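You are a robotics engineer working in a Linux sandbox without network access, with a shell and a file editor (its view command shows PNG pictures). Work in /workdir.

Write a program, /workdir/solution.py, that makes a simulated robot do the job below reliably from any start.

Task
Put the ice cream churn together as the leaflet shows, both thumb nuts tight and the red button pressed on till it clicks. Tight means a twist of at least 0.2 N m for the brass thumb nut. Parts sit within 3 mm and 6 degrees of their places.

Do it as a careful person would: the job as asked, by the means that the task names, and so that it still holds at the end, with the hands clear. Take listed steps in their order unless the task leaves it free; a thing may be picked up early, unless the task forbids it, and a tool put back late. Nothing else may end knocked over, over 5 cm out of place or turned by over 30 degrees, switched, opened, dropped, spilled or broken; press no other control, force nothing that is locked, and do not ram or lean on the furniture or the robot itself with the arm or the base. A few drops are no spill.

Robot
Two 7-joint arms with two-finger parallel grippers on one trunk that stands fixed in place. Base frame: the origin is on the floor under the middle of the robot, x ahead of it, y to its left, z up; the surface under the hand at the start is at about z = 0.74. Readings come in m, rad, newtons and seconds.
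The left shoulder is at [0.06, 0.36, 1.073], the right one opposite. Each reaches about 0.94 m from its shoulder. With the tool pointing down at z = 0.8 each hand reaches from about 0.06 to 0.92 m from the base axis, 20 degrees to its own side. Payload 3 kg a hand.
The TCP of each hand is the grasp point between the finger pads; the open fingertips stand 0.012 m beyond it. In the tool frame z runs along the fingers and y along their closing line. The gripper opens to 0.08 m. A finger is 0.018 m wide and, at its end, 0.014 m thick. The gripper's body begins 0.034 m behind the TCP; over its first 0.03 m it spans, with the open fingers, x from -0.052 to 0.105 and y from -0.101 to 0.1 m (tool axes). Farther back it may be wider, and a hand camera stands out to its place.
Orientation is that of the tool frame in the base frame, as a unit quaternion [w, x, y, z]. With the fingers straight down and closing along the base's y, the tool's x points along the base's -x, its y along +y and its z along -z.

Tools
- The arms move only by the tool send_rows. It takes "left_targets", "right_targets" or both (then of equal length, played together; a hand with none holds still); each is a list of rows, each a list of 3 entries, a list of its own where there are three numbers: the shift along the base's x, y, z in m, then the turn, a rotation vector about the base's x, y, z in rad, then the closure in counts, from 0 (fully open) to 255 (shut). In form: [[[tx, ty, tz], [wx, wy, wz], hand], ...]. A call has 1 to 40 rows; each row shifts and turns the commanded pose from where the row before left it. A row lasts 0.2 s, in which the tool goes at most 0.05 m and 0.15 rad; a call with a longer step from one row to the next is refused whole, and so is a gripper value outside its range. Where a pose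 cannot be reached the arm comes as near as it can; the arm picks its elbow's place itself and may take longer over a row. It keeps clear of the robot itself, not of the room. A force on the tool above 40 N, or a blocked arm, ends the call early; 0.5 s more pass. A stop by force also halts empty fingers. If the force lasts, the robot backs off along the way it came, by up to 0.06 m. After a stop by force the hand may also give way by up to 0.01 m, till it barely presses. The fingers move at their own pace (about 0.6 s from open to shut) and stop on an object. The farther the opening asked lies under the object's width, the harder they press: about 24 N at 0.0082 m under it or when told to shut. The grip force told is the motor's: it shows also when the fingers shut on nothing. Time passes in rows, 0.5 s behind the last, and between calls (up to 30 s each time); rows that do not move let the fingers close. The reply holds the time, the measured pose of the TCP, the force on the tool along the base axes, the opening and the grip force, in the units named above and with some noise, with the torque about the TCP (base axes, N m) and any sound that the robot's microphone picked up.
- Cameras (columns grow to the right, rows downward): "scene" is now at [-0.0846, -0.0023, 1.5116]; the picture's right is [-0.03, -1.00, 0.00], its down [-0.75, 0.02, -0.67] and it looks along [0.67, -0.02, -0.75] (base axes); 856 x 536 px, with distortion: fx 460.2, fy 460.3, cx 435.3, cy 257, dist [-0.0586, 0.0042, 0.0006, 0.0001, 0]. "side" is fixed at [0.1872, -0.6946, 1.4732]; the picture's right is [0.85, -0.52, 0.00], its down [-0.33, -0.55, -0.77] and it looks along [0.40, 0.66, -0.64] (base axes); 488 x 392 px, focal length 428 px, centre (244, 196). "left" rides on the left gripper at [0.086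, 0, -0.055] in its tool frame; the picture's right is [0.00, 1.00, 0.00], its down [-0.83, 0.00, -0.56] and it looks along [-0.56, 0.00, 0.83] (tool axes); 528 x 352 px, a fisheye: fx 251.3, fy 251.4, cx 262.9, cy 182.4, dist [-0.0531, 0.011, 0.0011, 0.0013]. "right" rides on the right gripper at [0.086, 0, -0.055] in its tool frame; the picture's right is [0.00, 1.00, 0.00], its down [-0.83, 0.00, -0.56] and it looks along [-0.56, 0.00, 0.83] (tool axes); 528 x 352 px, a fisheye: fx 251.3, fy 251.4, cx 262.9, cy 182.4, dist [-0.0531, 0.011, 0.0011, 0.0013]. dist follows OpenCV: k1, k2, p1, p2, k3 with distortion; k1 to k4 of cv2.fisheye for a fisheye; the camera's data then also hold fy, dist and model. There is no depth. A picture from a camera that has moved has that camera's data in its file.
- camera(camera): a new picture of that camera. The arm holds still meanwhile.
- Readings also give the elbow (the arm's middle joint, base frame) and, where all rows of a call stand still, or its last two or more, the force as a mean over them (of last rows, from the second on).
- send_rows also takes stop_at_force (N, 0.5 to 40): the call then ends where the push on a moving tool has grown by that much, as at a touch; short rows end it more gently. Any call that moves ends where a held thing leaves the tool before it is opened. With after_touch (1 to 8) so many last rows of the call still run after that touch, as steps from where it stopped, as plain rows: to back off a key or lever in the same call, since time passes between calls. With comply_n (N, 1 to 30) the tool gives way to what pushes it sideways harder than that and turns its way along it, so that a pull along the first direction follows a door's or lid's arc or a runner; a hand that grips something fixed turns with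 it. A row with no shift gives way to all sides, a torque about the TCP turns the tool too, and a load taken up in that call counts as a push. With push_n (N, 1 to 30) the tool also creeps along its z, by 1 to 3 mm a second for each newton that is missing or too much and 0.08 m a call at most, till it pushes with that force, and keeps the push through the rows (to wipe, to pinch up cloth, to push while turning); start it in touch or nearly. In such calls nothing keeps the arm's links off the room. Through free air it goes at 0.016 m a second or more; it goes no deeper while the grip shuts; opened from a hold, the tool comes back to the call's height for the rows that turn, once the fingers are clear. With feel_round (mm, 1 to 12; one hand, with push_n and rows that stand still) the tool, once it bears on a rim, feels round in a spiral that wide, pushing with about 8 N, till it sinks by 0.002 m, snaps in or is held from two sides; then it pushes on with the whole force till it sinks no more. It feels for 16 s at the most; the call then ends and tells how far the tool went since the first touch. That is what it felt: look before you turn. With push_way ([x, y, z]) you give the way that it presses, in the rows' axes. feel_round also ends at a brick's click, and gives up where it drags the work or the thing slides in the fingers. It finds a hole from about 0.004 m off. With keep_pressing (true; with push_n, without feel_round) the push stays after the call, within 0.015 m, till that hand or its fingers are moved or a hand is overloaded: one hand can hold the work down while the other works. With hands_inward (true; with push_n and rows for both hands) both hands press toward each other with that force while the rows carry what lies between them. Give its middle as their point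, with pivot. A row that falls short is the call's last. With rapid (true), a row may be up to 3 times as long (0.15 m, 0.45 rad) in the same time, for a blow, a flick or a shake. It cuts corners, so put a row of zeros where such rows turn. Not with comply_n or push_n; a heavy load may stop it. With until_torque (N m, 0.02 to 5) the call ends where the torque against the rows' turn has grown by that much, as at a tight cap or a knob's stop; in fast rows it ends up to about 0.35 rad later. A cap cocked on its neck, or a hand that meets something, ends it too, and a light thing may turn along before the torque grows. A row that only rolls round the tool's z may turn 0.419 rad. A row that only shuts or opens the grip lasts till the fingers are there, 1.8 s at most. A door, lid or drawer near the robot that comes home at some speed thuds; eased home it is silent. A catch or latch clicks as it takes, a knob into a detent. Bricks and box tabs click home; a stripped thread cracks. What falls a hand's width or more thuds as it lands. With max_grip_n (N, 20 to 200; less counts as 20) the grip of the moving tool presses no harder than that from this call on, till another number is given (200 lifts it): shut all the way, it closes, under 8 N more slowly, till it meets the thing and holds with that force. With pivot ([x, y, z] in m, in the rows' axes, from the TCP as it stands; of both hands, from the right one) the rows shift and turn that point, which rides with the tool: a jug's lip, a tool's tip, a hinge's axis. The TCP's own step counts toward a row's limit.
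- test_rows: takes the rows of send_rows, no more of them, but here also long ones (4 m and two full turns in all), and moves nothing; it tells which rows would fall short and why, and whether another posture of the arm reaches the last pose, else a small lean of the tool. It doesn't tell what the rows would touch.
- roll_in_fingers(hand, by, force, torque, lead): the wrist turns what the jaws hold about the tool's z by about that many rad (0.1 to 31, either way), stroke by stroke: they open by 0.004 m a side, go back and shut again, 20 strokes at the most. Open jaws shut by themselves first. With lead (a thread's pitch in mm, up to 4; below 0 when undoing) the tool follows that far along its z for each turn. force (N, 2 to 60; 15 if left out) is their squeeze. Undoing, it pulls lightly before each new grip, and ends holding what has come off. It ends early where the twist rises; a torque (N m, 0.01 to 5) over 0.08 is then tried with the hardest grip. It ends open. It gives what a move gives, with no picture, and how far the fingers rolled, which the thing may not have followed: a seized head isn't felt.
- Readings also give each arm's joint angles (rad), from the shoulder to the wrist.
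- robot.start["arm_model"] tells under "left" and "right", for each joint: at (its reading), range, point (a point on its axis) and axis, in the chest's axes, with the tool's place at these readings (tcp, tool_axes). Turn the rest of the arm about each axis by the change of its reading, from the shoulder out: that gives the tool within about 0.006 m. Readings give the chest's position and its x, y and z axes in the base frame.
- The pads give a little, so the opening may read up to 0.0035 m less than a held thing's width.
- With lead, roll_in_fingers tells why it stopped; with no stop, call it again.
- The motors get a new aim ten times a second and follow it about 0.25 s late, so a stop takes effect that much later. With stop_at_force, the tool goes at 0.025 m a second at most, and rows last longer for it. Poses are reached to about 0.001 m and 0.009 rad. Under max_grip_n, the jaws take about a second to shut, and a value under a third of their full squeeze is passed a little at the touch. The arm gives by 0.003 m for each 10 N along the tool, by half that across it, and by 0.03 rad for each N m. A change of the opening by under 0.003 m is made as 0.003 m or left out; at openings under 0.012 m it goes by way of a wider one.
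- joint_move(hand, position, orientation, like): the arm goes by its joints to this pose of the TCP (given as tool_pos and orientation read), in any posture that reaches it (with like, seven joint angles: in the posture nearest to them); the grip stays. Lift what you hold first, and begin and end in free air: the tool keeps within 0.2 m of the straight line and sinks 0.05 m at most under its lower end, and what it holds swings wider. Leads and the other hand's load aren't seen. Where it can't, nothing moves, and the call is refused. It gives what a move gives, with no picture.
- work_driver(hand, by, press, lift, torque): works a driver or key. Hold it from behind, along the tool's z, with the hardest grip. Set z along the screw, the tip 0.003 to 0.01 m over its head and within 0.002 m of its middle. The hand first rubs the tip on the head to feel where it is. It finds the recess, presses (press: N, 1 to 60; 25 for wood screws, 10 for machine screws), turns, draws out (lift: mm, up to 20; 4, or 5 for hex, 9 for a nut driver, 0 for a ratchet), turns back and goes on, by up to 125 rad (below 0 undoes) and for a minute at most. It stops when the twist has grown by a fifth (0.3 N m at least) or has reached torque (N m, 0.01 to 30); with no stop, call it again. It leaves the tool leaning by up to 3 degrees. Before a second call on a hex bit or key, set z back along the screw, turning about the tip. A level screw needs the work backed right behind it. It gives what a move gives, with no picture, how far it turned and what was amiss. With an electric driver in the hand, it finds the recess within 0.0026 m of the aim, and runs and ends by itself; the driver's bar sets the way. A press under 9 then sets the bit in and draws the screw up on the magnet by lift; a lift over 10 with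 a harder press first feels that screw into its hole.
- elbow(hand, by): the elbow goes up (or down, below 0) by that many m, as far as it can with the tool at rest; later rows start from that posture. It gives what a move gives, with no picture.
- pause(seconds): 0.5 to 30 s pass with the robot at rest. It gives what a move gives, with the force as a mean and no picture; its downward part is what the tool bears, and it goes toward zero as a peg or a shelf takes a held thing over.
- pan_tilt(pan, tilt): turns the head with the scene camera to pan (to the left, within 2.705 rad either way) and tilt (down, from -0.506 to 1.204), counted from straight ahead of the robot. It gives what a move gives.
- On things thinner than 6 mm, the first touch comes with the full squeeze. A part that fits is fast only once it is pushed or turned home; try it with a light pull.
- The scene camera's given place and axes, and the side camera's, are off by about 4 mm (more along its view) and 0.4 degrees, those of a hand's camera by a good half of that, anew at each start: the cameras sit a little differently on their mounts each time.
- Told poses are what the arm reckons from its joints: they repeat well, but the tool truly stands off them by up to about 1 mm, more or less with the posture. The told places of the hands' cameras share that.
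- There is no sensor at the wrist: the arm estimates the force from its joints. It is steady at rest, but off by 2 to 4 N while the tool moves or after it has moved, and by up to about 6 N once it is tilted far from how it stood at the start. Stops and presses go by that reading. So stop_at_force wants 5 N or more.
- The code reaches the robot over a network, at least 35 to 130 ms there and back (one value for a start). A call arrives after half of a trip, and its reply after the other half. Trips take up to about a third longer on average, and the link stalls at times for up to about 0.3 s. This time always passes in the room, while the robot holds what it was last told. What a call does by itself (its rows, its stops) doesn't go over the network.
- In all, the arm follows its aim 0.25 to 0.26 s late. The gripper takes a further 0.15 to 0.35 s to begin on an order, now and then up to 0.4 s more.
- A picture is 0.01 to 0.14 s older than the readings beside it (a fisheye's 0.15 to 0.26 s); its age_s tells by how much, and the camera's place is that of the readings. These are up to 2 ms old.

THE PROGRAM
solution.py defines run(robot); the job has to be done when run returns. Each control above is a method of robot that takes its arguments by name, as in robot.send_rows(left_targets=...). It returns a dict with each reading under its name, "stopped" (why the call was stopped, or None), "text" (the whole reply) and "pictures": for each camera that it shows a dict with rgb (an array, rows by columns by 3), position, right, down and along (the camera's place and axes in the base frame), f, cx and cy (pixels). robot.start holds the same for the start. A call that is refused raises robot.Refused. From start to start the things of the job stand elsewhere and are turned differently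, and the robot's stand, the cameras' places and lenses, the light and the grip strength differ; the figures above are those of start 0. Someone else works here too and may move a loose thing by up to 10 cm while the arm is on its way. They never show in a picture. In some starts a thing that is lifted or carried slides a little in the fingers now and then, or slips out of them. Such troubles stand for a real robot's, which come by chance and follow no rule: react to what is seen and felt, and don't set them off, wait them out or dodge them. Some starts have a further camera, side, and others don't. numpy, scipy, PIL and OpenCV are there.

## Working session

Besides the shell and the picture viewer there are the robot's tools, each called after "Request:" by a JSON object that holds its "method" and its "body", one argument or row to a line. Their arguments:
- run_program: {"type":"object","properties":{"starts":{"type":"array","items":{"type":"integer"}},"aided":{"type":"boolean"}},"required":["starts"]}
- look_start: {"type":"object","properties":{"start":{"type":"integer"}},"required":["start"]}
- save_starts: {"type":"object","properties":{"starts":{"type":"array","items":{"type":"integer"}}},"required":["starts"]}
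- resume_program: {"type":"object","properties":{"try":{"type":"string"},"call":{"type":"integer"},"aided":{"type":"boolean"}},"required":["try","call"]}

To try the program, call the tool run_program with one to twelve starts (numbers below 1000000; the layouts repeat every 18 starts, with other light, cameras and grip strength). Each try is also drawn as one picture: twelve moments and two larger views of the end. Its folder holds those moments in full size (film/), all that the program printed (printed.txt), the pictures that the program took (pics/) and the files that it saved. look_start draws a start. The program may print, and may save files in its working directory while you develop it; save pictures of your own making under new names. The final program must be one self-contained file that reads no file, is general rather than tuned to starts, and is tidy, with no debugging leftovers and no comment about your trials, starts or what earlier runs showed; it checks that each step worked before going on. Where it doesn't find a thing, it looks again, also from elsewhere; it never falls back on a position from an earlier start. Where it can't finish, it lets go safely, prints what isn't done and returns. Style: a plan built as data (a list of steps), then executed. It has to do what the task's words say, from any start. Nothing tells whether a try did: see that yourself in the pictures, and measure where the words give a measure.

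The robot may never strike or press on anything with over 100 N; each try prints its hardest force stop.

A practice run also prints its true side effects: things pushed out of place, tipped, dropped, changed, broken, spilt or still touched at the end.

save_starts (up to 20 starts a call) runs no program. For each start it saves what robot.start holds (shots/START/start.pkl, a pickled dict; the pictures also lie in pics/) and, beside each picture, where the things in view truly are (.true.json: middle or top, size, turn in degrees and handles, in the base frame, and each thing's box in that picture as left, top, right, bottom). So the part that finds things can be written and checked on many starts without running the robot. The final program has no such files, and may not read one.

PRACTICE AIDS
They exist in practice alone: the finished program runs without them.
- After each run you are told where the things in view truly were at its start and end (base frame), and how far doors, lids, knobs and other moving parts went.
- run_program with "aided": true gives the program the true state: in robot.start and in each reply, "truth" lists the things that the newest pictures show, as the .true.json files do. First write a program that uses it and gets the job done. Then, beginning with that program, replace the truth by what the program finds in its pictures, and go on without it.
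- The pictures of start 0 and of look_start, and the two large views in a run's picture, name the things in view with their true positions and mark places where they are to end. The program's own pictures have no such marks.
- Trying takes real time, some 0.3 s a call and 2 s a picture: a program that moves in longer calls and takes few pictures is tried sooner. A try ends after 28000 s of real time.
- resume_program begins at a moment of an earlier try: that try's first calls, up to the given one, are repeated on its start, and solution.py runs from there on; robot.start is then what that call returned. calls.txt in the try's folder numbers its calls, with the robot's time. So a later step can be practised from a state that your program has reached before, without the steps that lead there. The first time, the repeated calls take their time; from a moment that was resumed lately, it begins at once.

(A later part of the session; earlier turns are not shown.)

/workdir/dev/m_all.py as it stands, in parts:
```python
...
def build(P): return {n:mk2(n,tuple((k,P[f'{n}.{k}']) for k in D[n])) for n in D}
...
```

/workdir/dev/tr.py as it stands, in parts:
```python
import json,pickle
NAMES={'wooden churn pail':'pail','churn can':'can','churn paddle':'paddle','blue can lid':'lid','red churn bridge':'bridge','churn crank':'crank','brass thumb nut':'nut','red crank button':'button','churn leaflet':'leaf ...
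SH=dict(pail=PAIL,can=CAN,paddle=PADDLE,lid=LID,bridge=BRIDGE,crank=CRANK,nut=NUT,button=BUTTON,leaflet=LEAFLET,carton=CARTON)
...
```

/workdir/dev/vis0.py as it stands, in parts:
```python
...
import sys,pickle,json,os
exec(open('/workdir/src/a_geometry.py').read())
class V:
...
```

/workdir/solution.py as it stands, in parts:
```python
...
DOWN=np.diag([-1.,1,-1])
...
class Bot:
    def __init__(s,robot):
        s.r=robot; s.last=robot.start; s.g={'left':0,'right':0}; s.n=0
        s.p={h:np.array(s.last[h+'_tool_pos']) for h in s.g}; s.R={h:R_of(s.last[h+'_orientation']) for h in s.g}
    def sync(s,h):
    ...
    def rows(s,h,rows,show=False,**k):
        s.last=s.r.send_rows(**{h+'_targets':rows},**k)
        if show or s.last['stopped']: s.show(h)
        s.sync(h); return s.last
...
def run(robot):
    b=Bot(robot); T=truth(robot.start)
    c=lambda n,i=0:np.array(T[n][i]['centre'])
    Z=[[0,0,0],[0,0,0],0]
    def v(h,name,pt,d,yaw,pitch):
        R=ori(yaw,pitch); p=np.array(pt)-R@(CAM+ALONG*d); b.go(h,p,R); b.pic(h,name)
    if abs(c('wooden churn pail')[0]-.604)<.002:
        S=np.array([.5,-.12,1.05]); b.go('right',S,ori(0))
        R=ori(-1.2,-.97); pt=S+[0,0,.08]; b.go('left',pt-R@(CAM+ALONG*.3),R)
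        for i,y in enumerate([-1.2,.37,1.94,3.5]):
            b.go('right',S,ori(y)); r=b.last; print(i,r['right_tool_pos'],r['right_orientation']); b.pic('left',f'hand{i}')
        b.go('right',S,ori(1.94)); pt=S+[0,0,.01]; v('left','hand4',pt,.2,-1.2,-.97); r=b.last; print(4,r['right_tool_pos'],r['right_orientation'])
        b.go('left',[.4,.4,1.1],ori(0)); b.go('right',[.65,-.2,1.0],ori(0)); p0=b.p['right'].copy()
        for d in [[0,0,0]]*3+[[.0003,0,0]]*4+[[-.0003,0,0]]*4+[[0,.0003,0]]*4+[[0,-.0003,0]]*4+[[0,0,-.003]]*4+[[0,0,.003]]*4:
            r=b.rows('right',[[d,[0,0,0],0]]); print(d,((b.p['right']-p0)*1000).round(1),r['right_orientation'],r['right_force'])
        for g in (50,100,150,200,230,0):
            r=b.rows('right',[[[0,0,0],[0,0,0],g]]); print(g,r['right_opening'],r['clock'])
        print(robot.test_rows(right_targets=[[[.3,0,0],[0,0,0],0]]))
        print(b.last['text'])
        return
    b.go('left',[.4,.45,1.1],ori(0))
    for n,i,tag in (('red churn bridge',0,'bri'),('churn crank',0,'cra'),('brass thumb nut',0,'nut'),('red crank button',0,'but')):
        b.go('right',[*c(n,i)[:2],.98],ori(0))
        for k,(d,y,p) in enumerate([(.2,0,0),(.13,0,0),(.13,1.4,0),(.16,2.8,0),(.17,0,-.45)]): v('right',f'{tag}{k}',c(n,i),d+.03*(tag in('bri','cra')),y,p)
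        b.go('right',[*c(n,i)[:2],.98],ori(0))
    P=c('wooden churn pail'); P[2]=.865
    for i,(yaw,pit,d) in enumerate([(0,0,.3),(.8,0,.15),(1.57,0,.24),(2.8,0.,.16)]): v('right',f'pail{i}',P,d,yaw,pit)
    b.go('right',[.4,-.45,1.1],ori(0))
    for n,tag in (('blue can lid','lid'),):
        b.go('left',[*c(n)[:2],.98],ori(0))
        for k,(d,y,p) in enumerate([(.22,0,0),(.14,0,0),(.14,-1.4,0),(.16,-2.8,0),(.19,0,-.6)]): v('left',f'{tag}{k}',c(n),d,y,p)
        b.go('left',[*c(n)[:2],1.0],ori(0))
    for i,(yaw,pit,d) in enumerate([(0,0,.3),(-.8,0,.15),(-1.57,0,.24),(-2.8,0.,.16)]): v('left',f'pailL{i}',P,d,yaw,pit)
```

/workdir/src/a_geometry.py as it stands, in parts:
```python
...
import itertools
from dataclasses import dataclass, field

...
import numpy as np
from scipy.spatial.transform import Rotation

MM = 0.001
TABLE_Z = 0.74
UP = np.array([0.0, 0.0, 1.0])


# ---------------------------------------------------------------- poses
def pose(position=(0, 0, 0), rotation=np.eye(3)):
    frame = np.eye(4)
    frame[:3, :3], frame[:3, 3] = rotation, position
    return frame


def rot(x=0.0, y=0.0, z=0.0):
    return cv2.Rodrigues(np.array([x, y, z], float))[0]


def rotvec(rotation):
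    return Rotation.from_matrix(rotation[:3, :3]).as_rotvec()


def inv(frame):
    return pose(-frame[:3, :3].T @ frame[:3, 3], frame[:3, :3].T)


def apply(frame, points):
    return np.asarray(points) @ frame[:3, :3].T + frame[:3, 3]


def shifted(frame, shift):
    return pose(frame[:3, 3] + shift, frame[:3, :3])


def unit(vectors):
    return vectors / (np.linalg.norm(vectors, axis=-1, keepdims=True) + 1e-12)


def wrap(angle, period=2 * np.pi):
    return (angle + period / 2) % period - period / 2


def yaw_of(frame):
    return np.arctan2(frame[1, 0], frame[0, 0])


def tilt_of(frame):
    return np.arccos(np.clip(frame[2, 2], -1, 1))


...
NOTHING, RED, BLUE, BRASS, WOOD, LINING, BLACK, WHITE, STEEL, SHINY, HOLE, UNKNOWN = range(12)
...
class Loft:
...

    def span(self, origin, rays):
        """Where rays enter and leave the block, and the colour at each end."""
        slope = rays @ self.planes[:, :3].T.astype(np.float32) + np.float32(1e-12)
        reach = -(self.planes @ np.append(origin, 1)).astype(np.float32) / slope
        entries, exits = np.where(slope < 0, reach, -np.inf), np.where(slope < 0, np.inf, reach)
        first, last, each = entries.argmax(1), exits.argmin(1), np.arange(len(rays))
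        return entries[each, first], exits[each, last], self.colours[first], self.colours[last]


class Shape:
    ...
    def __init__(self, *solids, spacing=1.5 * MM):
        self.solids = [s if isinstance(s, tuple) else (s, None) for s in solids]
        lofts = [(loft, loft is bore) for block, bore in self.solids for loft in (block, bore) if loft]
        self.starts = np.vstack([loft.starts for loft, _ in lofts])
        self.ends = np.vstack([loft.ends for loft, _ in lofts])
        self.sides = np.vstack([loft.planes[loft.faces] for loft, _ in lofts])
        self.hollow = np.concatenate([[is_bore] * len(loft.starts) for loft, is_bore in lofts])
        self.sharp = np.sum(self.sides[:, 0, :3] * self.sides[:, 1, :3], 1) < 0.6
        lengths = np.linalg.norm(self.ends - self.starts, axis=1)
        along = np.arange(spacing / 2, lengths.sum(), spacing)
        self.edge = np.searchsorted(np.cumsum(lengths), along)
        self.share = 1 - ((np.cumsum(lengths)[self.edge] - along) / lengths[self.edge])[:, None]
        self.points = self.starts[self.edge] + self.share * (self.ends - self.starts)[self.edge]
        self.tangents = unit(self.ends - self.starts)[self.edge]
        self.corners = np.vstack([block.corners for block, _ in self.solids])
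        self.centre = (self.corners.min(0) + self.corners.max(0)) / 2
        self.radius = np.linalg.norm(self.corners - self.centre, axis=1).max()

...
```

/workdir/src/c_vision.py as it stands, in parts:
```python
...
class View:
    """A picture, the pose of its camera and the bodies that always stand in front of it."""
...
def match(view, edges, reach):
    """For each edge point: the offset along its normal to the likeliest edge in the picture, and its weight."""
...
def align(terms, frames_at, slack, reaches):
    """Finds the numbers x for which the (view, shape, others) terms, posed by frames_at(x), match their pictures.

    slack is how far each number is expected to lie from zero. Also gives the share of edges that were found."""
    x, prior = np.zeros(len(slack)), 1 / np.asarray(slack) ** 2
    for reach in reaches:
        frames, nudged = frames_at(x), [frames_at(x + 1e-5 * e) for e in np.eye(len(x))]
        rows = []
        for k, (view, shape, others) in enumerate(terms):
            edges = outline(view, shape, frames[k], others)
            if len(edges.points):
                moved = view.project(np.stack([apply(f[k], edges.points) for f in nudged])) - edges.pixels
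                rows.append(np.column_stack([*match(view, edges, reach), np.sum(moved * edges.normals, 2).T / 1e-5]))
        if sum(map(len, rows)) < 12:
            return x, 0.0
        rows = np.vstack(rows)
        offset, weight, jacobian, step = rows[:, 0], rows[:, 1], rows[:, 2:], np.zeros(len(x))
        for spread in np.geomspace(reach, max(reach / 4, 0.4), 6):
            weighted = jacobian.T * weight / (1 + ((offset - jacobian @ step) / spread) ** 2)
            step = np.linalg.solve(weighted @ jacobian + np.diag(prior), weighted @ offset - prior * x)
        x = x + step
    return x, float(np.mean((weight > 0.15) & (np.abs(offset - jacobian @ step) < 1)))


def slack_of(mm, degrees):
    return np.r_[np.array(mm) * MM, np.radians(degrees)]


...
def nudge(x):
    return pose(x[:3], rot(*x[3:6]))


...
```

```bash
cd /workdir; python3 - <<'E'
s=open('src/a_geometry.py').read()
s=s.replace('''        self.centre = (self.corners.min(0)''','''        self.cloud = np.vstack([loft.corners if is_bore else loft.wall(max(4 * spacing, 5 * MM))
                                for loft, is_bore in lofts])
        self.centre = (self.corners.min(0)''')
s=s.replace('''    def span(self, origin, rays):''','''    def wall(self, spacing):
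        """Points spread over the sides."""
        def spread(a, b):
            return np.linspace(a, b, 2 + int(np.linalg.norm(b - a, axis=-1).max() / spacing))

        n = len(self.corners) // 2
        columns = np.vstack([spread(self.starts[[k, n + k]], self.ends[[k, n + k]])[:-1] for k in range(n)])
        return spread(columns[:, 0], columns[:, 1]).reshape(-1, 3)

    def span(self, origin, rays):''')
s=s.replace("from scipy.spatial.transform","from scipy.spatial import Delaunay, cKDTree\nfrom scipy.spatial.transform")
s=s.replace("UP = np.array([0.0, 0.0, 1.0])\n","UP = np.array([0.0, 0.0, 1.0])\nDOWN = np.diag([-1.0, 1.0, -1.0])  # the tool with its fingers straight down\n")
open('src/a_geometry.py','w').write(s)
E
cat > src/b_parts2.py <<'E'
@dataclass
class Kind:
    shape: Shape
    colour: int
    period: float         # the turn after which it looks the same; 0 if it is round
    sure: float           # share of its edges that a picture has to show
    width: float = 0      # where the fingers take it (mm)
    holds: tuple = ()     # the points between the pads (mm)
    standoff: float = 0   # of the TCP from such a point (mm)
    spins: tuple = tuple(range(0, 360, 15))  # turns of the hand about its axis (degrees)
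    falls: tuple = ()     # the ways it can lie, as turns about z, then y, then x (degrees)

    def rests(self, fallen):
        """Poses in which it rests on the table, each with the turn after which it looks the same."""
        rests = []
        for angles in ((0, 0, 0), *(self.falls if fallen else ())):
            frame = pose(rotation=Rotation.from_euler("zyx", angles, degrees=True).as_matrix())
            frame[2, 3] = TABLE_Z - apply(frame, self.shape.corners)[:, 2].min()
            rests.append((frame, self.period if abs(frame[2, 2]) > 0.999 else 2 * np.pi))
        return rests

    def grasps(self, pitches=(0,)):
        """Poses of the tool in the thing's frame; it pitches about the fingers' closing line."""
        return [pose(rotation=rot(z=spin)) @ pose(np.array(hold) * MM, rot(y=pitch) @ DOWN)
                @ pose(-UP * (self.standoff + 2.5 * abs(np.sin(2 * pitch))) * MM)
                for pitch in np.radians(pitches) for hold in self.holds for spin in np.radians(self.spins)]


KINDS = {
    "leaflet": Kind(LEAFLET, WHITE, np.pi, 0.45),
    "carton": Kind(CARTON, BLUE, np.pi, 0.35),
    "pail": Kind(PAIL, WOOD, np.pi, 0.5, 9, ((0, 77, 116), (0, -77, 116)), 3),
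    "can": Kind(CAN, STEEL, 0, 0.65, 3.6, ((0, 41.7, 84), (0, -41.7, 84)), 8, falls=((0, 0, 90), (0, 0, 180))),
    "paddle": Kind(PADDLE, WHITE, np.pi / 2, 0.55, 8, ((0, 0, 143.5),), 3, (0, 90, 180, 270), ((45, 0, 90),)),
    "lid": Kind(LID, BLUE, 0, 0.6, 27.5, ((0, 0, 19),), 7, falls=((0, 0, 180), (0, 0, 151))),
    "bridge": Kind(BRIDGE, RED, np.pi, 0.6, 43.5, ((0, 0, 17),), 6,
                   falls=((0, 0, 180), (0, 12, 180), (0, 0, 108))),
    "nut": Kind(NUT, BRASS, np.pi / 4, 0.7, 25, ((0, 0, 10.5),), 6, tuple(np.arange(8) * 45 + 22.5),
                ((0, 0, 180), (22.5, 0, 90))),
    "crank": Kind(CRANK, BLACK, 2 * np.pi, 0.68, 25, ((0, 0, 8),), 6.5, (0, 180),
                  ((4, 0, 90), (-4, 0, -90), (0, 25, 180))),
    "button": Kind(BUTTON, RED, 0, 0.7, 19.5, ((0, 0, 8),), 7, falls=((0, 0, 180), (0, 0, 90))),
}


E
cat > src/d_arm.py <<'E'
# ---------------------------------------------------------------- the arms

class Mishap(Exception):
    """Something did not go as planned; the step may be tried again."""


FULLY_OPEN = 0.08
CAMERA_MOUNT = pose((0.086, 0, -0.055), rot(y=-0.5959) @ rot(z=np.pi / 2))
UPPER_ARM, FOREARM, WRIST_BACK, WRIST_ASIDE = 0.3266, 0.3928, 0.207, 0.088
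ROLL_MIDDLE, ROLL_SPAN = 0.785, 2.7
HAND_BOXES = MM * np.array([  # x, y and z limits in the tool's frame
    [-21, 21, -103, 103, -65, -33], [-30, 30, -104, 104, -150, -65], [-53, -20, -18, 18, -77, -39],
    [73, 107, -14, 14, -80, -45], [25, 85, -7, 7, -96, -62], [-45, 45, -45, 45, -290, -105]])
FINGER_BOXES = MM * np.array([  # y counted from the pad's face
    [-7, 7, 0, 15, 8, 12], [-9, 9, 0, 15, -6, 8], [-10, 10, 9, 19, -12, -4], [-10, 10, 9, 23, -20, -12],
    [-11, 11, 4, 26, -33, -20]])
FOREARM_BOX = MM * np.array([[-60, 390, -120, 120, -62, 62]])
FAR = 0.03  # larger clearances are all alike


def box_clearance(boxes, frame, points):
    local = apply(inv(frame), points)
    local = local[np.all((local > boxes[:, ::2].min(0) - FAR) & (local < boxes[:, 1::2].max(0) + FAR), axis=1)]
    outside = np.maximum(np.maximum(boxes[:, None, ::2] - local, local - boxes[:, None, 1::2]), 0)
    return np.sqrt(np.einsum("bnk,bnk->bn", outside, outside).min(initial=FAR ** 2))


def hand_boxes(opening):
    finger = FINGER_BOXES + np.array([0, 0, 1, 1, 0, 0]) * opening / 2
    return np.vstack([HAND_BOXES, finger, finger[:, [0, 1, 3, 2, 4, 5]] * [1, 1, -1, -1, 1, 1]])


def hand_over_table(tool, opening):
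    heights = hand_boxes(opening).reshape(-1, 3, 2) * tool[2, :3, None]
    return tool[2, 3] + heights.min(2).sum(1).min() - TABLE_Z


class Arm:
    def __init__(self, robot, name):
        self.robot, self.name = robot, name
        self.side = 1 if name == "left" else -1
        self.shoulder = np.add(robot.start["chest position"], robot.start["arm_model"][name]["point"][0])
        self.home = pose(self.shoulder + (0.3, 0.33 * self.side, 0.1), rot(z=0.3 * self.side) @ DOWN)
        self.reply = robot.start
        self.aim = self.tool
        self.closure = 0
        self.correction = None  # of the camera on its mount
        self.thing = None       # what the fingers hold
        self.hold = None        # its pose in the tool's frame

    def read(self, key):
        return self.reply[f"{self.name}_{key}"]

    @property
    def tool(self):
        return pose(self.read("tool_pos"), Rotation.from_quat(np.roll(self.read("orientation"), -1)).as_matrix())

    def heard(self, sound):
        return any(line.startswith("heard") and sound in line for line in self.reply["text"].splitlines())

    # -- what the arm can reach

    def lean_and_yaw(self, tool):
        """The tool's lean from straight down, its yaw as the wrist can take it, and how far the wrist is wound."""
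        axis = np.cross(-UP, tool[:3, 2])
        lean = unit(axis) * np.arctan2(np.linalg.norm(axis), -tool[2, 2])
        away = tool[:3, 3] - self.shoulder
        middle = np.arctan2(away[1], away[0]) - self.side * ROLL_MIDDLE
        wound = wrap(yaw_of(rot(*lean).T @ tool[:3, :3] @ DOWN) - middle)
        return lean, middle + wound, wound

    def forearm(self, tool):
        """The forearm's frame at the wrist with the elbow up, and how much farther the arm could stretch."""
        back = tool[:3, 3] - WRIST_BACK * tool[:3, 2]
        home = self.shoulder - back
        wrist = back + WRIST_ASIDE * unit(home - (home @ tool[:3, 2]) * tool[:3, 2])
        span, inward = np.linalg.norm(self.shoulder - wrist), unit(self.shoulder - wrist)
        aside = unit(np.cross(UP, inward))
        bend = np.arccos(np.clip((span ** 2 + FOREARM ** 2 - UPPER_ARM ** 2) / (2 * span * FOREARM), -1, 1))
        axes = np.column_stack([inward, aside, np.cross(inward, aside)]) @ rot(y=-bend)
        return pose(wrist, axes), UPPER_ARM + FOREARM - span

    def strain(self, tool):
        """How awkward a pose is for the arm; infinite out of its reach."""
        lean, _, wound = self.lean_and_yaw(tool)
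        spare = self.forearm(tool)[1]
        if not 0.008 < spare < 0.48 or abs(wound) > ROLL_SPAN or np.linalg.norm(lean) > 1.1:
            return np.inf
        return 0.004 / spare + 0.3 * (wound / ROLL_SPAN) ** 4 + 2 * np.linalg.norm(lean)

    def clearance(self, tool, opening, points):
        return min(box_clearance(hand_boxes(opening), tool, points),
                   box_clearance(FOREARM_BOX, self.forearm(tool)[0], points))

    def between(self, start, goal, shift, turn):
        """Poses from start to goal in steps no longer than shift and turn."""
        ends = [np.r_[frame[:3, 3], np.append(*self.lean_and_yaw(frame)[:2])] for frame in (start, goal)]
        change = ends[1] - ends[0]
        count = max(np.linalg.norm(change[:3]) / shift, (np.linalg.norm(change[3:6]) + abs(change[6])) / turn)
        return [pose(x[:3], rot(*x[3:6]) @ rot(z=x[6]) @ DOWN) for x in np.linspace(*ends, int(count) + 2)[1:]]

    def rows_through(self, poses, shift, turn=0.14):
        path = [self.aim]
        for goal in poses:
            path += self.between(path[-1], goal, shift, turn)
        return [[(b[:3, 3] - a[:3, 3]).tolist(), rotvec(b[:3, :3] @ a[:3, :3].T).tolist(), self.closure]
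                for a, b in zip(path, path[1:])]

    def can_follow(self, poses):
        try:
            reply = self.robot.test_rows(**{f"{self.name}_targets": self.rows_through(poses, 0.5, 1.0)})
        except self.robot.Refused:
            return False
        return not any("fall short" in key for key in reply)

    # -- moving

    def send(self, rows, **options):
        """Plays the rows and tells why they were stopped, if they were."""
        for first in range(0, len(rows), 40):
            self.reply = self.robot.send_rows(**{f"{self.name}_targets": rows[first:first + 40]}, **options)
            if self.reply["stopped"]:
                break
        stopped, self.aim = self.reply["stopped"], self.tool
        if self.thing and self.closure == 255 and ("left the tool" in (stopped or "") or not self.grips()):
            thing, self.thing = self.thing, None
            thing.fell_at(self.tool @ self.hold)
            raise Mishap(f"the {thing.name} slipped out of the fingers")
        return stopped

    def follow(self, poses, shift=0.04, **options):
        stopped = self.send(self.rows_through(poses, shift), **options)
        miss = np.linalg.norm(self.tool[:3, 3] - poses[-1][:3, 3])
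        if not options and (stopped or miss > 0.008):
            raise Mishap(f"the {self.name} arm did not get there ({stopped or 'out of reach'})")
        if not stopped and miss < 1.5 * MM:
            self.aim = poses[-1]
        return stopped

    def rise(self, height, shift=0.02):
        self.follow([shifted(self.aim, height * UP)], shift)

    def settle(self, goal):
        """Comes to a pose exactly. Each correction rides on a small hop, since the joints stick on short ways."""
        self.follow([goal], 0.01)
        for _ in range(3):
            shift, turn = goal[:3, 3] - self.tool[:3, 3], rotvec(goal[:3, :3] @ self.tool[:3, :3].T)
            if np.linalg.norm(shift[:2]) < 0.25 * MM and abs(shift[2]) < 0.6 * MM and np.linalg.norm(turn) < 0.004:
                break
            self.send([[(shift + 2.5 * MM * UP).tolist(), turn.tolist(), self.closure], *self.still(1),
                       [[0, 0, -2.5 * MM], [0, 0, 0], self.closure]])
        self.aim = goal

    def still(self, count):
        return [[[0, 0, 0], [0, 0, 0], self.closure]] * count

    def open(self, opening):
        closure, aim = int(round(255 * (1 - min(opening / FULLY_OPEN, 1)))), self.aim
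        if closure != self.closure:
            self.closure = closure
            self.send(self.still(1))
            self.aim = self.aim if self.reply["stopped"] else aim

    def grips(self):
        return abs(self.read("opening") - self.thing.kind.width * MM) < 3 * MM and self.read("grip_force") > 5

    # -- looking

    def look(self):
        view = View(self.robot.camera(camera=self.name)["pictures"][self.name])
        tool = view.told @ inv(CAMERA_MOUNT)
        fingers = [(shape, tool @ pose((0, side * self.read("opening") / 2, 0))) for side, shape in FINGERS.items()]
        if self.correction is None:
            self.correction = self.calibrate(view, fingers)
        view.frame, view.screens = view.told @ self.correction, [*fingers, (PALM, tool)]
        return view

    @staticmethod
    def calibrate(view, fingers):
        """How the camera sits on its mount, from where it sees the fingers."""
        def frames_at(x):
            return [view.told @ inv(nudge(x)) @ inv(view.told) @ frame for _, frame in fingers]

        slack = slack_of((2, 2, 3), (0.1, 0.2, 0.2))
        return nudge(align([(view, shape, ()) for shape, _ in fingers], frames_at, slack, (12, 8, 4, 2, 1.5))[0])


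E
cat > src/e_bench.py <<'E'
# ---------------------------------------------------------------- the workbench: finding, taking and carrying things

@dataclass(eq=False)
class Thing:
    name: str
    kind: Kind
    frame: np.ndarray = None  # where it was last seen; None if that is unknown
    seat: np.ndarray = None   # its pose in the pail's frame, once it is put in
    fell: np.ndarray = None   # where it was when it left the fingers

    def fell_at(self, frame):
        self.frame, self.seat, self.fell = None, None, frame[:3, 3]

    @property
    def gape(self):
        """The opening with which the fingers come to it."""
        return min(self.kind.width * MM + 0.026, FULLY_OPEN)


@dataclass
class Transfer:
    cost: float
    arm: Arm
    grasp: np.ndarray  # the tool in the thing's frame
    goal: np.ndarray   # the thing in the base frame


def untwisted(frame, like, period):
    """The frame turned about its own z, as far as the thing's symmetry allows, to lie most like another."""
    relative = frame[:3, :3].T @ like[:3, :3]
    twist = np.arctan2(relative[1, 0] - relative[0, 1], relative[0, 0] + relative[1, 1])
    return frame @ pose(rotation=rot(z=twist - wrap(twist, period) if period else twist))


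class Bench:
    def __init__(self, robot):
        self.robot = robot
        self.arms = [Arm(robot, "left"), Arm(robot, "right")]
        names = ("leaflet", "pail", "lid", "bridge", "can", "paddle", "crank", "nut", "nut", "button", "carton")
        self.things = [Thing(name, KINDS[name]) for name in names]
        self.pail = self.named("pail")[0]
        self.table = []  # points at which parts were seen to stand

    def named(self, name):
        return [thing for thing in self.things if thing.name == name]

    def place(self, thing, frame):
        thing.frame = frame
        for other in self.things:
            if other.seat is not None and thing is self.pail:
                other.frame = frame @ other.seat

    def bodies(self, *but):
        return [(t.kind.shape, t.frame) for t in self.things if t.frame is not None and t not in but]

    def cloud(self, *but):
        return np.vstack([np.zeros((1, 3)), *(apply(frame, shape.cloud) for shape, frame in self.bodies(*but))])

    # -- finding

    def spot(self, view, thing, near=None, within=0.0):
        """Searches one picture for a thing, all over the table or near a point."""
        def allowed(point, margin):
            if near is not None:
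                return np.linalg.norm((point - near)[:2]) < within + margin
            if not thing.kind.holds:
                return 0.75 - margin < point[0] < 1.3 + margin and abs(point[1]) < 0.7 + margin
            return 0.25 - margin < point[0] < 1.03 + margin and abs(point[1]) < 0.68 + margin

        kind, obstacles = thing.kind, cKDTree(self.cloud(thing))
        distance = 1.35 * (view.eye[2] - TABLE_Z) if near is None else np.linalg.norm(view.eye - near)
        for quality, frame in detect(view, kind, kind.rests(thing.fell is not None), self.bodies(thing),
                                     allowed, distance):
            crowded = np.mean(obstacles.query(apply(frame, kind.shape.cloud))[0] < 5 * MM) > 0.15
            if quality > kind.sure and not crowded:
                self.place(thing, frame)
                self.table += [frame[:2, 3]] if kind.holds else []
                return True
        return False

    def survey(self):
        """Looks over the whole table from the head, with the arms out of the way."""
        for arm in self.arms:
            self.park(arm)
        view = View(self.robot.camera(camera="scene")["pictures"]["scene"])
        for thing in self.things:
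            if thing.frame is None:
                self.spot(view, thing)

    def lookouts(self):
        """Poses from which a hand's camera sees the table from other sides."""
        middle = self.pail.frame[:3, 3] if self.pail.frame is not None else np.array([0.62, 0, 0])
        for ahead, aside, yaw in ((0.05, 0.17, 1.3), (0.0, 0.36, 0.6), (-0.2, 0.1, 0.0), (-0.2, 0.45, 0.0),
                                  (0.1, 0.3, 2.6)):
            for arm in self.arms:
                tool = pose((middle[0] + ahead, middle[1] + aside * arm.side, 1.05), rot(z=-yaw * arm.side) @ DOWN)
                beyond = max(0.04 - arm.forearm(tool)[1], 0)
                yield arm, shifted(tool, beyond * unit(arm.shoulder - tool[:3, 3]))

    def find(self, things):
        """Makes sure that the places of these things are known."""
        def missing():
            return [thing for thing in things if thing.frame is None]

        if missing():
            self.survey()
        for arm, tool in self.lookouts():
            if missing():
                self.travel(arm, tool, FULLY_OPEN)
                view = arm.look()
                for thing in missing():
                    self.spot(view, thing)
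        if missing():
            raise Mishap(f"the {missing()[0].name} is nowhere to be seen")

    def refine(self, view, thing):
        """Measures a loose thing in a close picture, and searches around if it isn't where it was."""
        kind, before = thing.kind, thing.frame
        frame, quality = fit([view], kind.shape, before, self.bodies(thing), reaches=(10, 6, 4, 2.5, 1.5))
        if quality < kind.sure:
            if not any(self.spot(view, thing, apply(before, kind.shape.centre), within) for within in (0.04, 0.14)):
                thing.frame = None
                raise Mishap(f"the {thing.name} is not where it was")
            frame = thing.frame
        self.place(thing, untwisted(frame, before, kind.period))
        return np.linalg.norm(thing.frame[:3, 3] - before[:3, 3])

    # -- moving among the things

    def park(self, arm):
        if np.linalg.norm(arm.tool[:3, 3] - arm.home[:3, 3]) > 0.02:
            arm.follow(self.route(arm, arm.home), 0.048)

    def travel(self, arm, goal, opening=None):
        self.park(self.arms[arm is self.arms[0]])
        route = self.route(arm, goal)
        arm.follow(route, 0.025 if arm.thing else 0.048)
        if opening is not None:
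            arm.open(opening)

    def headroom(self, arm, path, margin):
        """For each pose, the least height from which the hand and its load are clear of everything."""
        points = self.cloud(arm.thing)
        obstacles, opening = cKDTree(points), arm.read("opening") if arm.thing else FULLY_OPEN
        load = apply(arm.hold, arm.thing.kind.shape.cloud[::2]) if arm.thing else np.zeros((1, 3))

        def clear(tool):
            carried = apply(tool, load)
            return min(hand_over_table(tool, opening), carried[:, 2].min() - TABLE_Z) >= margin and \
                obstacles.query(carried, distance_upper_bound=margin)[0].min() >= margin and \
                arm.clearance(tool, opening, points) >= margin

        lifts = np.arange(0, 0.4, 0.008)
        return np.array([tool[2, 3] + next((lift for lift in lifts if clear(shifted(tool, lift * UP))), lifts[-1])
                         for tool in path])

    def route(self, arm, goal):
        """Straight up, across and down. A load goes no higher than it has to."""
        path = [arm.aim, *arm.between(arm.aim, goal, 0.02 if arm.thing else 0.04, 0.13)]
        low = min(arm.aim[2, 3], goal[2, 3]) if arm.thing else max(arm.aim[2, 3], goal[2, 3])
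        path = [shifted(tool, (low - tool[2, 3]) * UP) for tool in path]
        heights = np.pad(self.headroom(arm, path, 0.012 if arm.thing else 0.02), 1, "edge")
        heights = np.max([heights[:-2], heights[1:-1], heights[2:]], axis=0)
        heights = np.minimum(np.maximum.accumulate(heights), np.maximum.accumulate(heights[::-1])[::-1])
        heights = heights if arm.thing else np.full(len(path), heights.max())
        return [*(shifted(tool, (height - low) * UP) for tool, height in zip(path, heights)), goal]

    # -- choosing a grasp

    def awkwardness(self, arm, tool, opening, points, margin):
        """The cost of bringing the hand straight down to a pose; infinite if it would touch something."""
        cost = arm.strain(tool)
        if cost == np.inf or hand_over_table(tool, opening) < MM:
            return np.inf
        room = FAR
        for lift in (0, 0.03, 0.06, 0.09):
            room = min(room, arm.clearance(shifted(tool, lift * UP), opening, points))
            if room < margin:
                return np.inf
        return cost + 2 * (1 - room / FAR) ** 2

    def transfers(self, thing, start, goals, grasps, opening, margin, liking=lambda tool: 0):
        """All ways for one hand to bring a thing from start to one of the goals, the easiest first."""
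        points, found = self.cloud(thing), []
        for arm in self.arms:
            costs = {}
            for grasp in grasps:
                taking = self.awkwardness(arm, start @ grasp, thing.gape, points, 5 * MM)
                for goal in goals if taking < np.inf else ():
                    tool = goal @ grasp
                    key = tuple(np.round(tool, 3).ravel())
                    if key not in costs:
                        costs[key] = self.awkwardness(arm, tool, opening, points, margin) + liking(tool)
                    if costs[key] < np.inf:
                        turn = arm.lean_and_yaw(tool)[1] - arm.lean_and_yaw(start @ grasp)[1]
                        found.append(Transfer(taking + costs[key] + 0.1 * abs(turn), arm, grasp, goal))
        return sorted(found, key=lambda transfer: transfer.cost)

    @staticmethod
    def first_reachable(thing, transfers):
        for transfer in transfers[:6]:
            ends = [thing.frame @ transfer.grasp, transfer.goal @ transfer.grasp]
            over = [shifted(tool, 0.06 * UP) for tool in ends]
            if transfer.arm.can_follow([over[0], ends[0], *over, ends[1]]):
                return transfer
        return None

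    # -- taking and letting go

    def take(self, thing, arm, grasp):
        kind, planned = thing.kind, thing.frame
        hover = planned @ grasp
        hover[2, 3] = max(hover[2, 3] + 0.04, self.headroom(arm, [hover], 0.02)[0])
        self.travel(arm, hover, FULLY_OPEN)
        self.refine(arm.look(), thing)
        tool = thing.frame @ grasp
        if np.linalg.norm((tool - hover)[:2, 3]) > 0.02 or \
                self.awkwardness(arm, tool, thing.gape, self.cloud(thing), 2 * MM) == np.inf:
            raise Mishap(f"the {thing.name} is not where it was")
        arm.open(thing.gape)
        arm.follow([shifted(tool, (hover - tool)[2, 3] * UP), shifted(tool, 4 * MM * UP)], 0.012)
        if self.refine(arm.look(), thing) > 5 * MM:
            raise Mishap(f"the {thing.name} is not where it was")
        arm.settle(thing.frame @ grasp)
        arm.open(0)
        arm.thing, arm.hold = thing, inv(arm.tool) @ thing.frame
        if not arm.grips():
            arm.send(arm.still(3))
        view = arm.look()
        thing.frame, _ = fit([view], kind.shape, thing.frame, self.bodies(thing), slack_of((3, 3, 1), (0.3, 0.3, 5)))
        arm.hold = inv(arm.tool) @ thing.frame

    def check_hold(self, arm, view):
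        """Measures how the thing sits in the fingers, since it may have slid."""
        thing, tool = arm.thing, arm.tool
        slack = slack_of((4, 0.4, 4), (1, 8, 5))
        frame, quality = fit([view], thing.kind.shape, tool @ arm.hold, self.bodies(thing), slack, tool,
                             (10, 6, 4, 2.5, 1.5))
        thing.frame = untwisted(frame, tool @ arm.hold, thing.kind.period)
        arm.hold = inv(tool) @ thing.frame

    def lower(self, arm, depth):
        """Goes down gently till the load bears; gives how much of the way is left."""
        goal = shifted(arm.aim, -depth * UP)
        arm.follow([shifted(goal, -2 * MM * UP)], 1.5 * MM, stop_at_force=5)
        return arm.tool[2, 3] - goal[2, 3]

    def let_go(self, arm, opening):
        thing, arm.thing = arm.thing, None
        self.place(thing, arm.tool @ arm.hold)
        arm.open(opening)

    def free_spots(self, thing, towards):
        """Places on the table with room for a thing, the handiest first."""
        grid = np.mgrid[0.3:0.85:0.025, -0.5:0.55:0.025].reshape(2, -1).T
        grid = grid[Delaunay(self.table).find_simplex(grid) >= 0]
        points = self.cloud(thing)
        room = cKDTree(points[:, :2]).query(grid)[0]
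        elbow_room = cKDTree(points[points[:, 2] > TABLE_Z + 0.04, :2]).query(grid)[0]
        way = np.linalg.norm(grid - thing.frame[:2, 3], axis=1) + np.linalg.norm(grid - towards[:2], axis=1)
        order = np.argsort(way + 4 * np.maximum(0.08 - room, 0) + 3 * np.maximum(0.14 - elbow_room, 0))
        return grid[order][room[order] > 0.04]

    def set_down(self, thing, transfer):
        """Moves a thing to another place on the table."""
        arm = transfer.arm
        self.take(thing, arm, transfer.grasp)
        self.travel(arm, shifted(transfer.goal, 0.015 * UP) @ inv(arm.hold))
        self.check_hold(arm, arm.look())
        arm.follow([shifted(transfer.goal, 5 * MM * UP) @ inv(arm.hold)], 0.01)
        self.lower(arm, 4 * MM)
        self.let_go(arm, thing.gape)
        arm.rise(0.03)


E
cat > src/f_job.py <<'E'
# ---------------------------------------------------------------- the job

@dataclass
class Step:
    part: str
    seat: tuple          # where the part ends, in the pail's frame (mm)
    turns: tuple         # its possible turns there (degrees)
    entry: float         # how high over the seat it begins to engage (mm)
    gap: float           # by how much the fingers open to let it go (mm)
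    put: object          # how it is put on
    stop: float = 0      # how high over the seat the hand lets it go (mm)
    spins: tuple = None  # grasps that suit, if not all

    def seats(self, pail):
        return [pail @ pose(np.add(self.seat, (0, 0, self.stop)) * MM, rot(z=np.radians(turn))) for turn in self.turns]


class Job(Bench):
    def direct(self, step, thing, start):
        kind = replace(thing.kind, spins=step.spins or thing.kind.spins)
        return self.transfers(thing, start, step.seats(self.pail.frame), kind.grasps(),
                              (kind.width + step.gap) * MM, 0.3 * MM)

    def bring_in_reach(self, step, thing):
        """Sets a part down where a hand that reaches its seat can take it."""
        obstacles = cKDTree(self.cloud(thing))
        seat = step.seats(self.pail.frame)[0][:3, 3]
        arms = [arm for arm in self.arms if arm.forearm(pose(seat + 0.05 * UP, DOWN))[1] > 0.01]
        grasps = thing.kind.grasps((0, -15, 15, -30, 30))
        spots = [spot for spot in self.free_spots(thing, seat)
                 if any(arm.forearm(pose((*spot, TABLE_Z), DOWN))[1] > 0.04 for arm in arms)]
        for spot in spots[:60]:
            goals = [pose((*spot, TABLE_Z), rot(z=yaw_of(thing.frame) + turn)) for turn in np.arange(8) * np.pi / 4]
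            goals = [goal for goal in goals if obstacles.query(apply(goal, thing.kind.shape.cloud))[0].min() > 0.02]
            transfers = self.transfers(thing, thing.frame, goals, grasps, thing.gape, 8 * MM) if goals else []
            transfer = self.first_reachable(thing, [t for t in transfers[:3] if self.direct(step, thing, t.goal)])
            if transfer:
                return self.set_down(thing, transfer)
        raise Mishap(f"no hand can bring the {thing.name} to the pail")

    def check_pail(self, view):
        frame, quality = fit([view], PAIL, self.pail.frame, self.bodies(self.pail), slack_of((20, 20, 1.5), (0.15, 0.15, 20)), reaches=(10, 6, 4, 2.5, 1.5))
        self.place(self.pail, frame)

    def inspect_pail(self):
        tools = [(arm, self.pail.frame @ pose(rotation=rot(z=yaw)) @ pose((-0.03, 0, 0.24), DOWN))
                 for arm in self.arms for yaw in np.radians(range(0, 360, 30))]
        arm, tool = min(tools, key=lambda choice: choice[0].strain(choice[1]))
        self.travel(arm, tool, FULLY_OPEN)
        view = arm.look()
        self.refine(view, self.pail)

    def line_up(self, step, arm, seat):
        """Holds the part exactly over the place where it begins to engage."""
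        def tool_at(height):
            return shifted(self.pail.frame @ seat, (step.entry - step.stop + height) * MM * UP) @ inv(arm.hold)

        self.travel(arm, tool_at(13))
        for height in (4, 3):
            view = arm.look()
            self.check_hold(arm, view)
            self.check_pail(view)
            arm.settle(tool_at(height))
        return arm.tool[2, 3] - (self.pail.frame @ seat @ inv(arm.hold))[2, 3]

    def set_in(self, step, arm, depth):
        left = self.lower(arm, depth + 3 * MM) - 3 * MM
        if left > 2.5 * MM:
            goal = arm.tool[2, 3] - left
            arm.send(arm.still(5), push_n=8, feel_round=3)
            self.lower(arm, arm.tool[2, 3] - goal)

    def drop_in(self, step, arm, depth):
        left = self.lower(arm, depth - 2 * MM) + 2 * MM
        if left > 2.5 * MM:
            goal = arm.tool[2, 3] - left
            arm.send(arm.still(5), push_n=8, feel_round=3)

    def screw_on(self, step, arm, depth):
        self.lower(arm, 8 * MM)
        for _ in range(6):
            arm.reply = self.robot.roll_in_fingers(hand=arm.name, by=31, force=15, torque=0.26, lead=1.0)
            arm.aim = arm.tool
            arm.look()
            if arm.reply["stopped"]:
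                break
        arm.closure = 160

    def press_on(self, step, arm, depth):
        self.lower(arm, depth)
        arm.send(arm.still(15), push_n=25)

    def do(self, step):
        loose = [thing for thing in self.named(step.part) if thing.seat is None]
        self.find(loose)
        seat = step.seats(self.pail.frame)[0][:3, 3]
        thing = min(loose, key=lambda t: np.linalg.norm(t.frame[:3, 3] - seat))
        transfer = self.first_reachable(thing, self.direct(step, thing, thing.frame))
        if transfer is None:
            self.bring_in_reach(step, thing)
            transfer = self.first_reachable(thing, self.direct(step, thing, thing.frame))
        arm, seat = transfer.arm, inv(self.pail.frame) @ transfer.goal
        self.take(thing, arm, transfer.grasp)
        step.put(self, step, arm, self.line_up(step, arm, seat))
        arm.look()
        self.let_go(arm, (thing.kind.width + step.gap) * MM)
        thing.seat = shifted(seat, -step.stop * MM * UP)
        self.place(self.pail, self.pail.frame)
        arm.rise(0.05)
        arm.open(FULLY_OPEN)
        view = arm.look()
        self.check_pail(view)
        frame, quality = fit([view], thing.kind.shape, thing.frame, self.bodies(thing), slack_of((2, 2, 4), (1, 1, 5)), reaches=(10, 6, 4, 2.5, 1.5))
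        print("SEATED", thing.name, (inv(self.pail.frame) @ frame)[:3, 3] * 1000, quality)

    def recover(self):
        for arm in self.arms:
            if arm.thing:
                raise SystemExit
            if arm.tool[2, 3] < 1.0:
                arm.rise(0.04)


ANY = tuple(range(0, 360, 15))
PLAN = [
    Step("can", (0, 0, 12), ANY, 12, 8.5, Job.set_in),
    Step("paddle", (0, 0, 14), (0, 90, 180, 270), 86, 20, Job.set_in),
    Step("lid", (0, 0, 94), ANY, 83, 12, Job.drop_in, stop=26),
    Step("bridge", (0, 0, 125), (0, 180), 52, 12, Job.set_in, spins=(60, 75, 90, 105, 120, 240, 255, 270, 285, 300)),
    Step("nut", (94, 0, 133), tuple(range(0, 360, 15)), 17, 10, Job.screw_on),
    Step("nut", (-94, 0, 133), tuple(range(0, 360, 15)), 17, 10, Job.screw_on),
    Step("crank", (0, 0, 151), (90, 270), 26, 12, Job.set_in),
    Step("button", (0, 0, 167), ANY, 10, 12, Job.press_on),
]


def run(robot):
    job = Job(robot)
    robot.pan_tilt(pan=0.05, tilt=0.8)
    job.find([thing for thing in job.things if thing.kind.holds])
    job.inspect_pail()
    for step in PLAN:
        for _ in range(4):
            try:
                job.do(step)
                break
            except Mishap as mishap:
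                print(f"{step.part}: {mishap}")
                job.recover()
        else:
            return
E
sed -i 's/from dataclasses import dataclass, field/from dataclasses import dataclass, replace/' src/a_geometry.py
cat > dev/debug.py <<'E'

# ======== development logging
import time as _time, traceback as _tb, pickle as _pk, re as _re, sys as _sys
np.set_printoptions(precision=2, suppress=True, linewidth=200)
cv2.setNumThreads(1)
_log = open('log.txt', 'w'); _print = print
def L(*a): _print(*a, file=_log, flush=True)
def print(*a): L('PRINT', *a)
_SN = {id(k.shape): n for n, k in KINDS.items()}
_TN = {'wooden churn pail':'pail','churn can':'can','churn paddle':'paddle','blue can lid':'lid','red churn bridge':'bridge','churn crank':'crank','brass thumb nut':'nut','red crank button':'button'}
def _ps(T): return f"({T[0,3]*1e3:.1f},{T[1,3]*1e3:.1f},{T[2,3]*1e3-740:.1f}) yaw {np.degrees(yaw_of(T)):.1f} tilt {np.degrees(tilt_of(T)):.1f}"
class _Robot:
    def __init__(s, r): s.r = r; s.start = r.start; s.Refused = r.Refused; s.n = 0; s.seen = set(); s.job = None
    def __getattr__(s, name):
        def call(**k):
            r = getattr(s.r, name)(**k); s.n += 1
            h = k.get('hand') or ('left' if 'left_targets' in k else 'right' if 'right_targets' in k else None)
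            o = {a: (len(b) if 'targets' in a else b) for a, b in k.items()}
            who = [f.name for f in _tb.extract_stack()[:-1] if f.filename.endswith('solution.py') and f.name not in ('run','send','follow','call','w','<lambda>','<genexpr>')][-3:]
            t = f"#{s.n} {name.replace('send_rows','')} {'>'.join(who)} {str(o).replace('_targets','').replace(chr(39),'')}"
            if h and h + '_tool_pos' in r:
                p = np.array(r[h + '_tool_pos']) * 1e3
                t += f" t={r['clock']} ({p[0]:.1f},{p[1]:.1f},{p[2]-740:.1f}) F{r[h+'_force']} Tz{r[h+'_torque'][2]} o={r[h+'_opening']*1e3:.1f} g={r[h+'_grip_force']} q7={r[h+'_joint angles'][6]}"
            ex = [l for l in r['text'].split('\n') if not _re.match(r'(left|right)(_| joints)|chest|head|clock|taken|stops so far', l)]
            L(t.replace(', ', ','), ' | '.join(ex).replace("the force on the tool changed by as much as was asked; the commanded pose now lies on the row's line, as far along as the tool got", 'touch'))
            if name == 'camera':
                _pk.dump(r['pictures'][k['camera']], open(f'v{s.n:03d}.pk', 'wb'))
            for x in r.get('truth', []):
                key = (x['name'], *x['centre'], x['yaw'], x['tilt'])
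                if x['name'] in _TN and key not in s.seen:
                    s.seen.add(key); L(f"      TRUE {_TN[x['name']]} ({x['centre'][0]*1e3:.0f},{x['centre'][1]*1e3:.0f}) z {x['foot_top_z'][0]*1e3-740:.0f}..{x['foot_top_z'][1]*1e3-740:.0f} yaw {x['yaw']} tilt {x['tilt']}")
            return r
        return call
_fit = fit
def fit(views, shape, frame, others=(), slack=STANDING, axes=None, reaches=(6, 4, 2.5, 1.5)):
    F, q = _fit(views, shape, frame, others, slack, axes, reaches)
    who = _sys._getframe(1).f_code.co_name
    if who != 'detect':
        A = np.eye(3) if axes is None else axes[:3, :3].T; piv = frame[:3, 3] if axes is None else axes[:3, 3]
        L(f"    fit {who} {_SN.get(id(shape))} q={q:.2f} {_ps(F)} d={A@(apply(F@inv(frame),piv)-piv)*1e3} r={A@np.degrees(rotvec(F@inv(frame)))}")
        v = views[-1]; _pk.dump((_R.n, who, _SN.get(id(shape)), frame, F, q, v.frame, [(_SN.get(id(a)), b) for a, b in others], [b for a, b in v.screens], slack, axes), _fits); _fits.flush()
    return F, q
_fits = open('fits.pk', 'wb')
_detect = detect
def detect(view, kind, *a):
    t = _time.process_time(); r = _detect(view, kind, *a)
    L(f"    detect {_SN.get(id(kind.shape))} {_time.process_time()-t:.1f}s", '; '.join(f'{q:.2f} {_ps(F)}' for q, F in r[:3])); return r
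_cal = Arm.calibrate
def _c(view, fingers):
    C = _cal(view, fingers); L('    calib', C[:3, 3] * 1e3, np.degrees(rotvec(C))); return C
Arm.calibrate = staticmethod(_c)
_run = run
def run(robot):
    global _R
    _R = _Robot(robot)
    try: _run(_R)
    except BaseException: L(_tb.format_exc())
    L('END cpu', _time.process_time())
E
cat > dev/build.sh <<'E'
#!/bin/bash
# build.sh [debug [extra.py]]
cd /workdir; cat src/*.py > solution.py
[ -n "$1" ] && cat $2 dev/debug.py >> solution.py
python3 -c "import ast;ast.parse(open('/workdir/solution.py').read())"; wc -l solution.py
E
chmod +x dev/build.sh; ls src; dev/build.sh debug
cat > dev/fake.py <<'E'
# smoke test: perfect kinematic robot that only has the start pictures
import sys,os,pickle,numpy as np
from scipy.spatial.transform import Rotation as Ro
os.makedirs('/tmp/fk',exist_ok=True); os.chdir('/tmp/fk')
class Fake:
    class Refused(Exception): pass
    def __init__(s,n): s.start=pickle.load(open(f'/workdir/shots/{n}/start.pkl','rb')); s.st=dict(s.start,text='')
    def send_rows(s,**k):
        for h in ('left','right'):
            for d,w,g in k.get(h+'_targets',[]):
                assert np.linalg.norm(d)<=.05 and np.linalg.norm(w)<=.15,(d,w)
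                s.st[h+'_tool_pos']=list(np.add(s.st[h+'_tool_pos'],d)); s.st[h+'_orientation']=list(np.roll((Ro.from_rotvec(w)*Ro.from_quat(np.roll(s.st[h+'_orientation'],-1))).as_quat(),1)); s.st[h+'_opening']=.08*(1-g/255)
        return dict(s.st)
    def camera(s,camera): return dict(text='',pictures={camera:s.start['pictures'][camera]})
    def __getattr__(s,n): return lambda **k:dict(s.st)
sys.path.insert(0,'/workdir'); import solution; solution.run(Fake(int(sys.argv[1])))
E
python3 dev/fake.py 0; cut -c1-220 /tmp/fk/log.txt | head -30; tail -5 /tmp/fk/log.txt | cut -c1-200
```

```text
a_geometry.py
b_parts.py
b_parts2.py
c_vision.py
d_arm.py
e_bench.py
f_job.py
1186 solution.py
#1 pan_tilt  {pan: 0.05,tilt: 0.8} 
#2  find>survey>park {left: 17} t=0.0 (360.0,690.0,432.9) F[0.0,0.0,0.0] Tz0.0 o=80.0 g=0.0 q7=0.243 
#3  find>survey>park {right: 14} t=0.0 (360.0,-690.0,432.9) F[0.0,0.0,0.0] Tz0.0 o=80.0 g=0.1 q7=0.117 
#4 camera find>survey {camera: scene} 
    detect leaflet 1.5s 0.43 (1268.3,480.5,0.1) yaw 81.8 tilt 0.0; 0.40 (902.5,135.9,-0.3) yaw 94.7 tilt 0.0; 0.40 (902.5,135.4,-0.4) yaw 94.6 tilt 0.0
    detect pail 1.9s 0.86 (601.7,-3.1,-0.1) yaw 86.8 tilt 0.0; 0.85 (601.7,-3.1,-0.1) yaw 86.8 tilt 0.0; 0.72 (601.5,-2.8,-0.1) yaw 118.1 tilt 0.0
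    detect lid 0.4s 0.76 (660.1,325.6,-0.0) yaw 1.2 tilt 0.0; 0.47 (974.3,491.0,-0.0) yaw -4.0 tilt 0.0; 0.14 (859.5,24.2,-0.0) yaw 3.3 tilt 0.0
    detect bridge 1.4s 0.97 (554.3,-357.6,-0.0) yaw 122.4 tilt 0.0; 0.97 (554.3,-357.6,-0.0) yaw 122.4 tilt 0.0; 0.97 (554.3,-357.6,-0.0) yaw 122.4 tilt 0.0
    detect can 0.6s 0.79 (446.1,179.6,-0.0) yaw 12.4 tilt 0.0; 0.73 (1007.3,499.2,-0.0) yaw -9.2 tilt 0.0; 0.52 (874.9,-39.9,-0.0) yaw 8.3 tilt 0.0
    detect paddle 1.3s 0.76 (594.5,172.0,-0.0) yaw 3.0 tilt 0.0; 0.32 (269.1,442.7,-0.0) yaw 24.1 tilt 0.0; 0.29 (882.9,-72.8,-0.0) yaw 75.4 tilt 0.0
    detect crank 6.2s 0.96 (417.4,-358.5,-0.0) yaw 84.6 tilt 0.0; 0.96 (417.4,-358.6,-0.0) yaw 84.7 tilt 0.0; 0.39 (833.8,221.3,0.0) yaw -9.5 tilt 0.0
    detect nut 0.4s 1.00 (601.5,-200.2,-0.0) yaw 23.6 tilt 0.0; 0.97 (601.7,-199.9,-0.0) yaw -1.7 tilt 0.0; 0.95 (746.1,-100.9,-0.0) yaw 8.8 tilt 0.0
    detect nut 0.5s 0.96 (601.4,-199.9,-0.0) yaw -4.1 tilt 0.0; 0.95 (746.1,-100.9,-0.0) yaw 8.8 tilt 0.0; 0.95 (746.0,-100.9,-0.0) yaw 8.5 tilt 0.0
    detect button 0.4s 0.98 (468.0,14.5,-0.0) yaw -2.7 tilt 0.0; 0.96 (601.4,-435.3,0.0) yaw 2.1 tilt 0.0; 0.81 (1004.8,82.9,0.0) yaw -0.7 tilt 0.0
    detect carton 0.8s 0.63 (995.6,476.1,0.0) yaw 164.2 tilt 0.0; 0.54 (953.6,460.6,-0.0) yaw 58.8 tilt 0.0; 0.19 (975.7,501.1,-0.0) yaw 80.0 tilt 0.0
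#5  inspect_pail>travel {right: 25} t=0.0 (585.4,-28.2,239.9) F[0.0,0.0,0.0] Tz0.0 o=80.0 g=0.1 q7=0.117 
#6 camera inspect_pail>look {camera: right} 
    calib [-0.22 -0.51 -1.38] [0.01 0.01 0.06]
    fit refine pail q=0.80 (604.4,-10.2,-0.3) yaw 86.2 tilt 0.1 d=[ 2.71 -7.08 -0.2 ] r=[-0.05  0.02 -0.58]
PRINT can: no hand can bring the can to the pail
#7  recover>rise {right: 2} t=0.0 (585.4,-28.2,279.9) F[0.0,0.0,0.0] Tz0.0 o=80.0 g=0.1 q7=0.117 
PRINT can: no hand can bring the can to the pail
PRINT can: no hand can bring the can to the pail
PRINT can: no hand can bring the can to the pail
END cpu 504.3364736
#7  recover>rise {right: 2} t=0.0 (585.4,-28.2,279.9) F[0.0,0.0,0.0] Tz0.0 o=80.0 g=0.1 q7=0.117 
PRINT can: no hand can bring the can to the pail
PRINT can: no hand can bring the can to the pail
PRINT can: no hand can bring the can to the pail
END cpu 504.3364736
```

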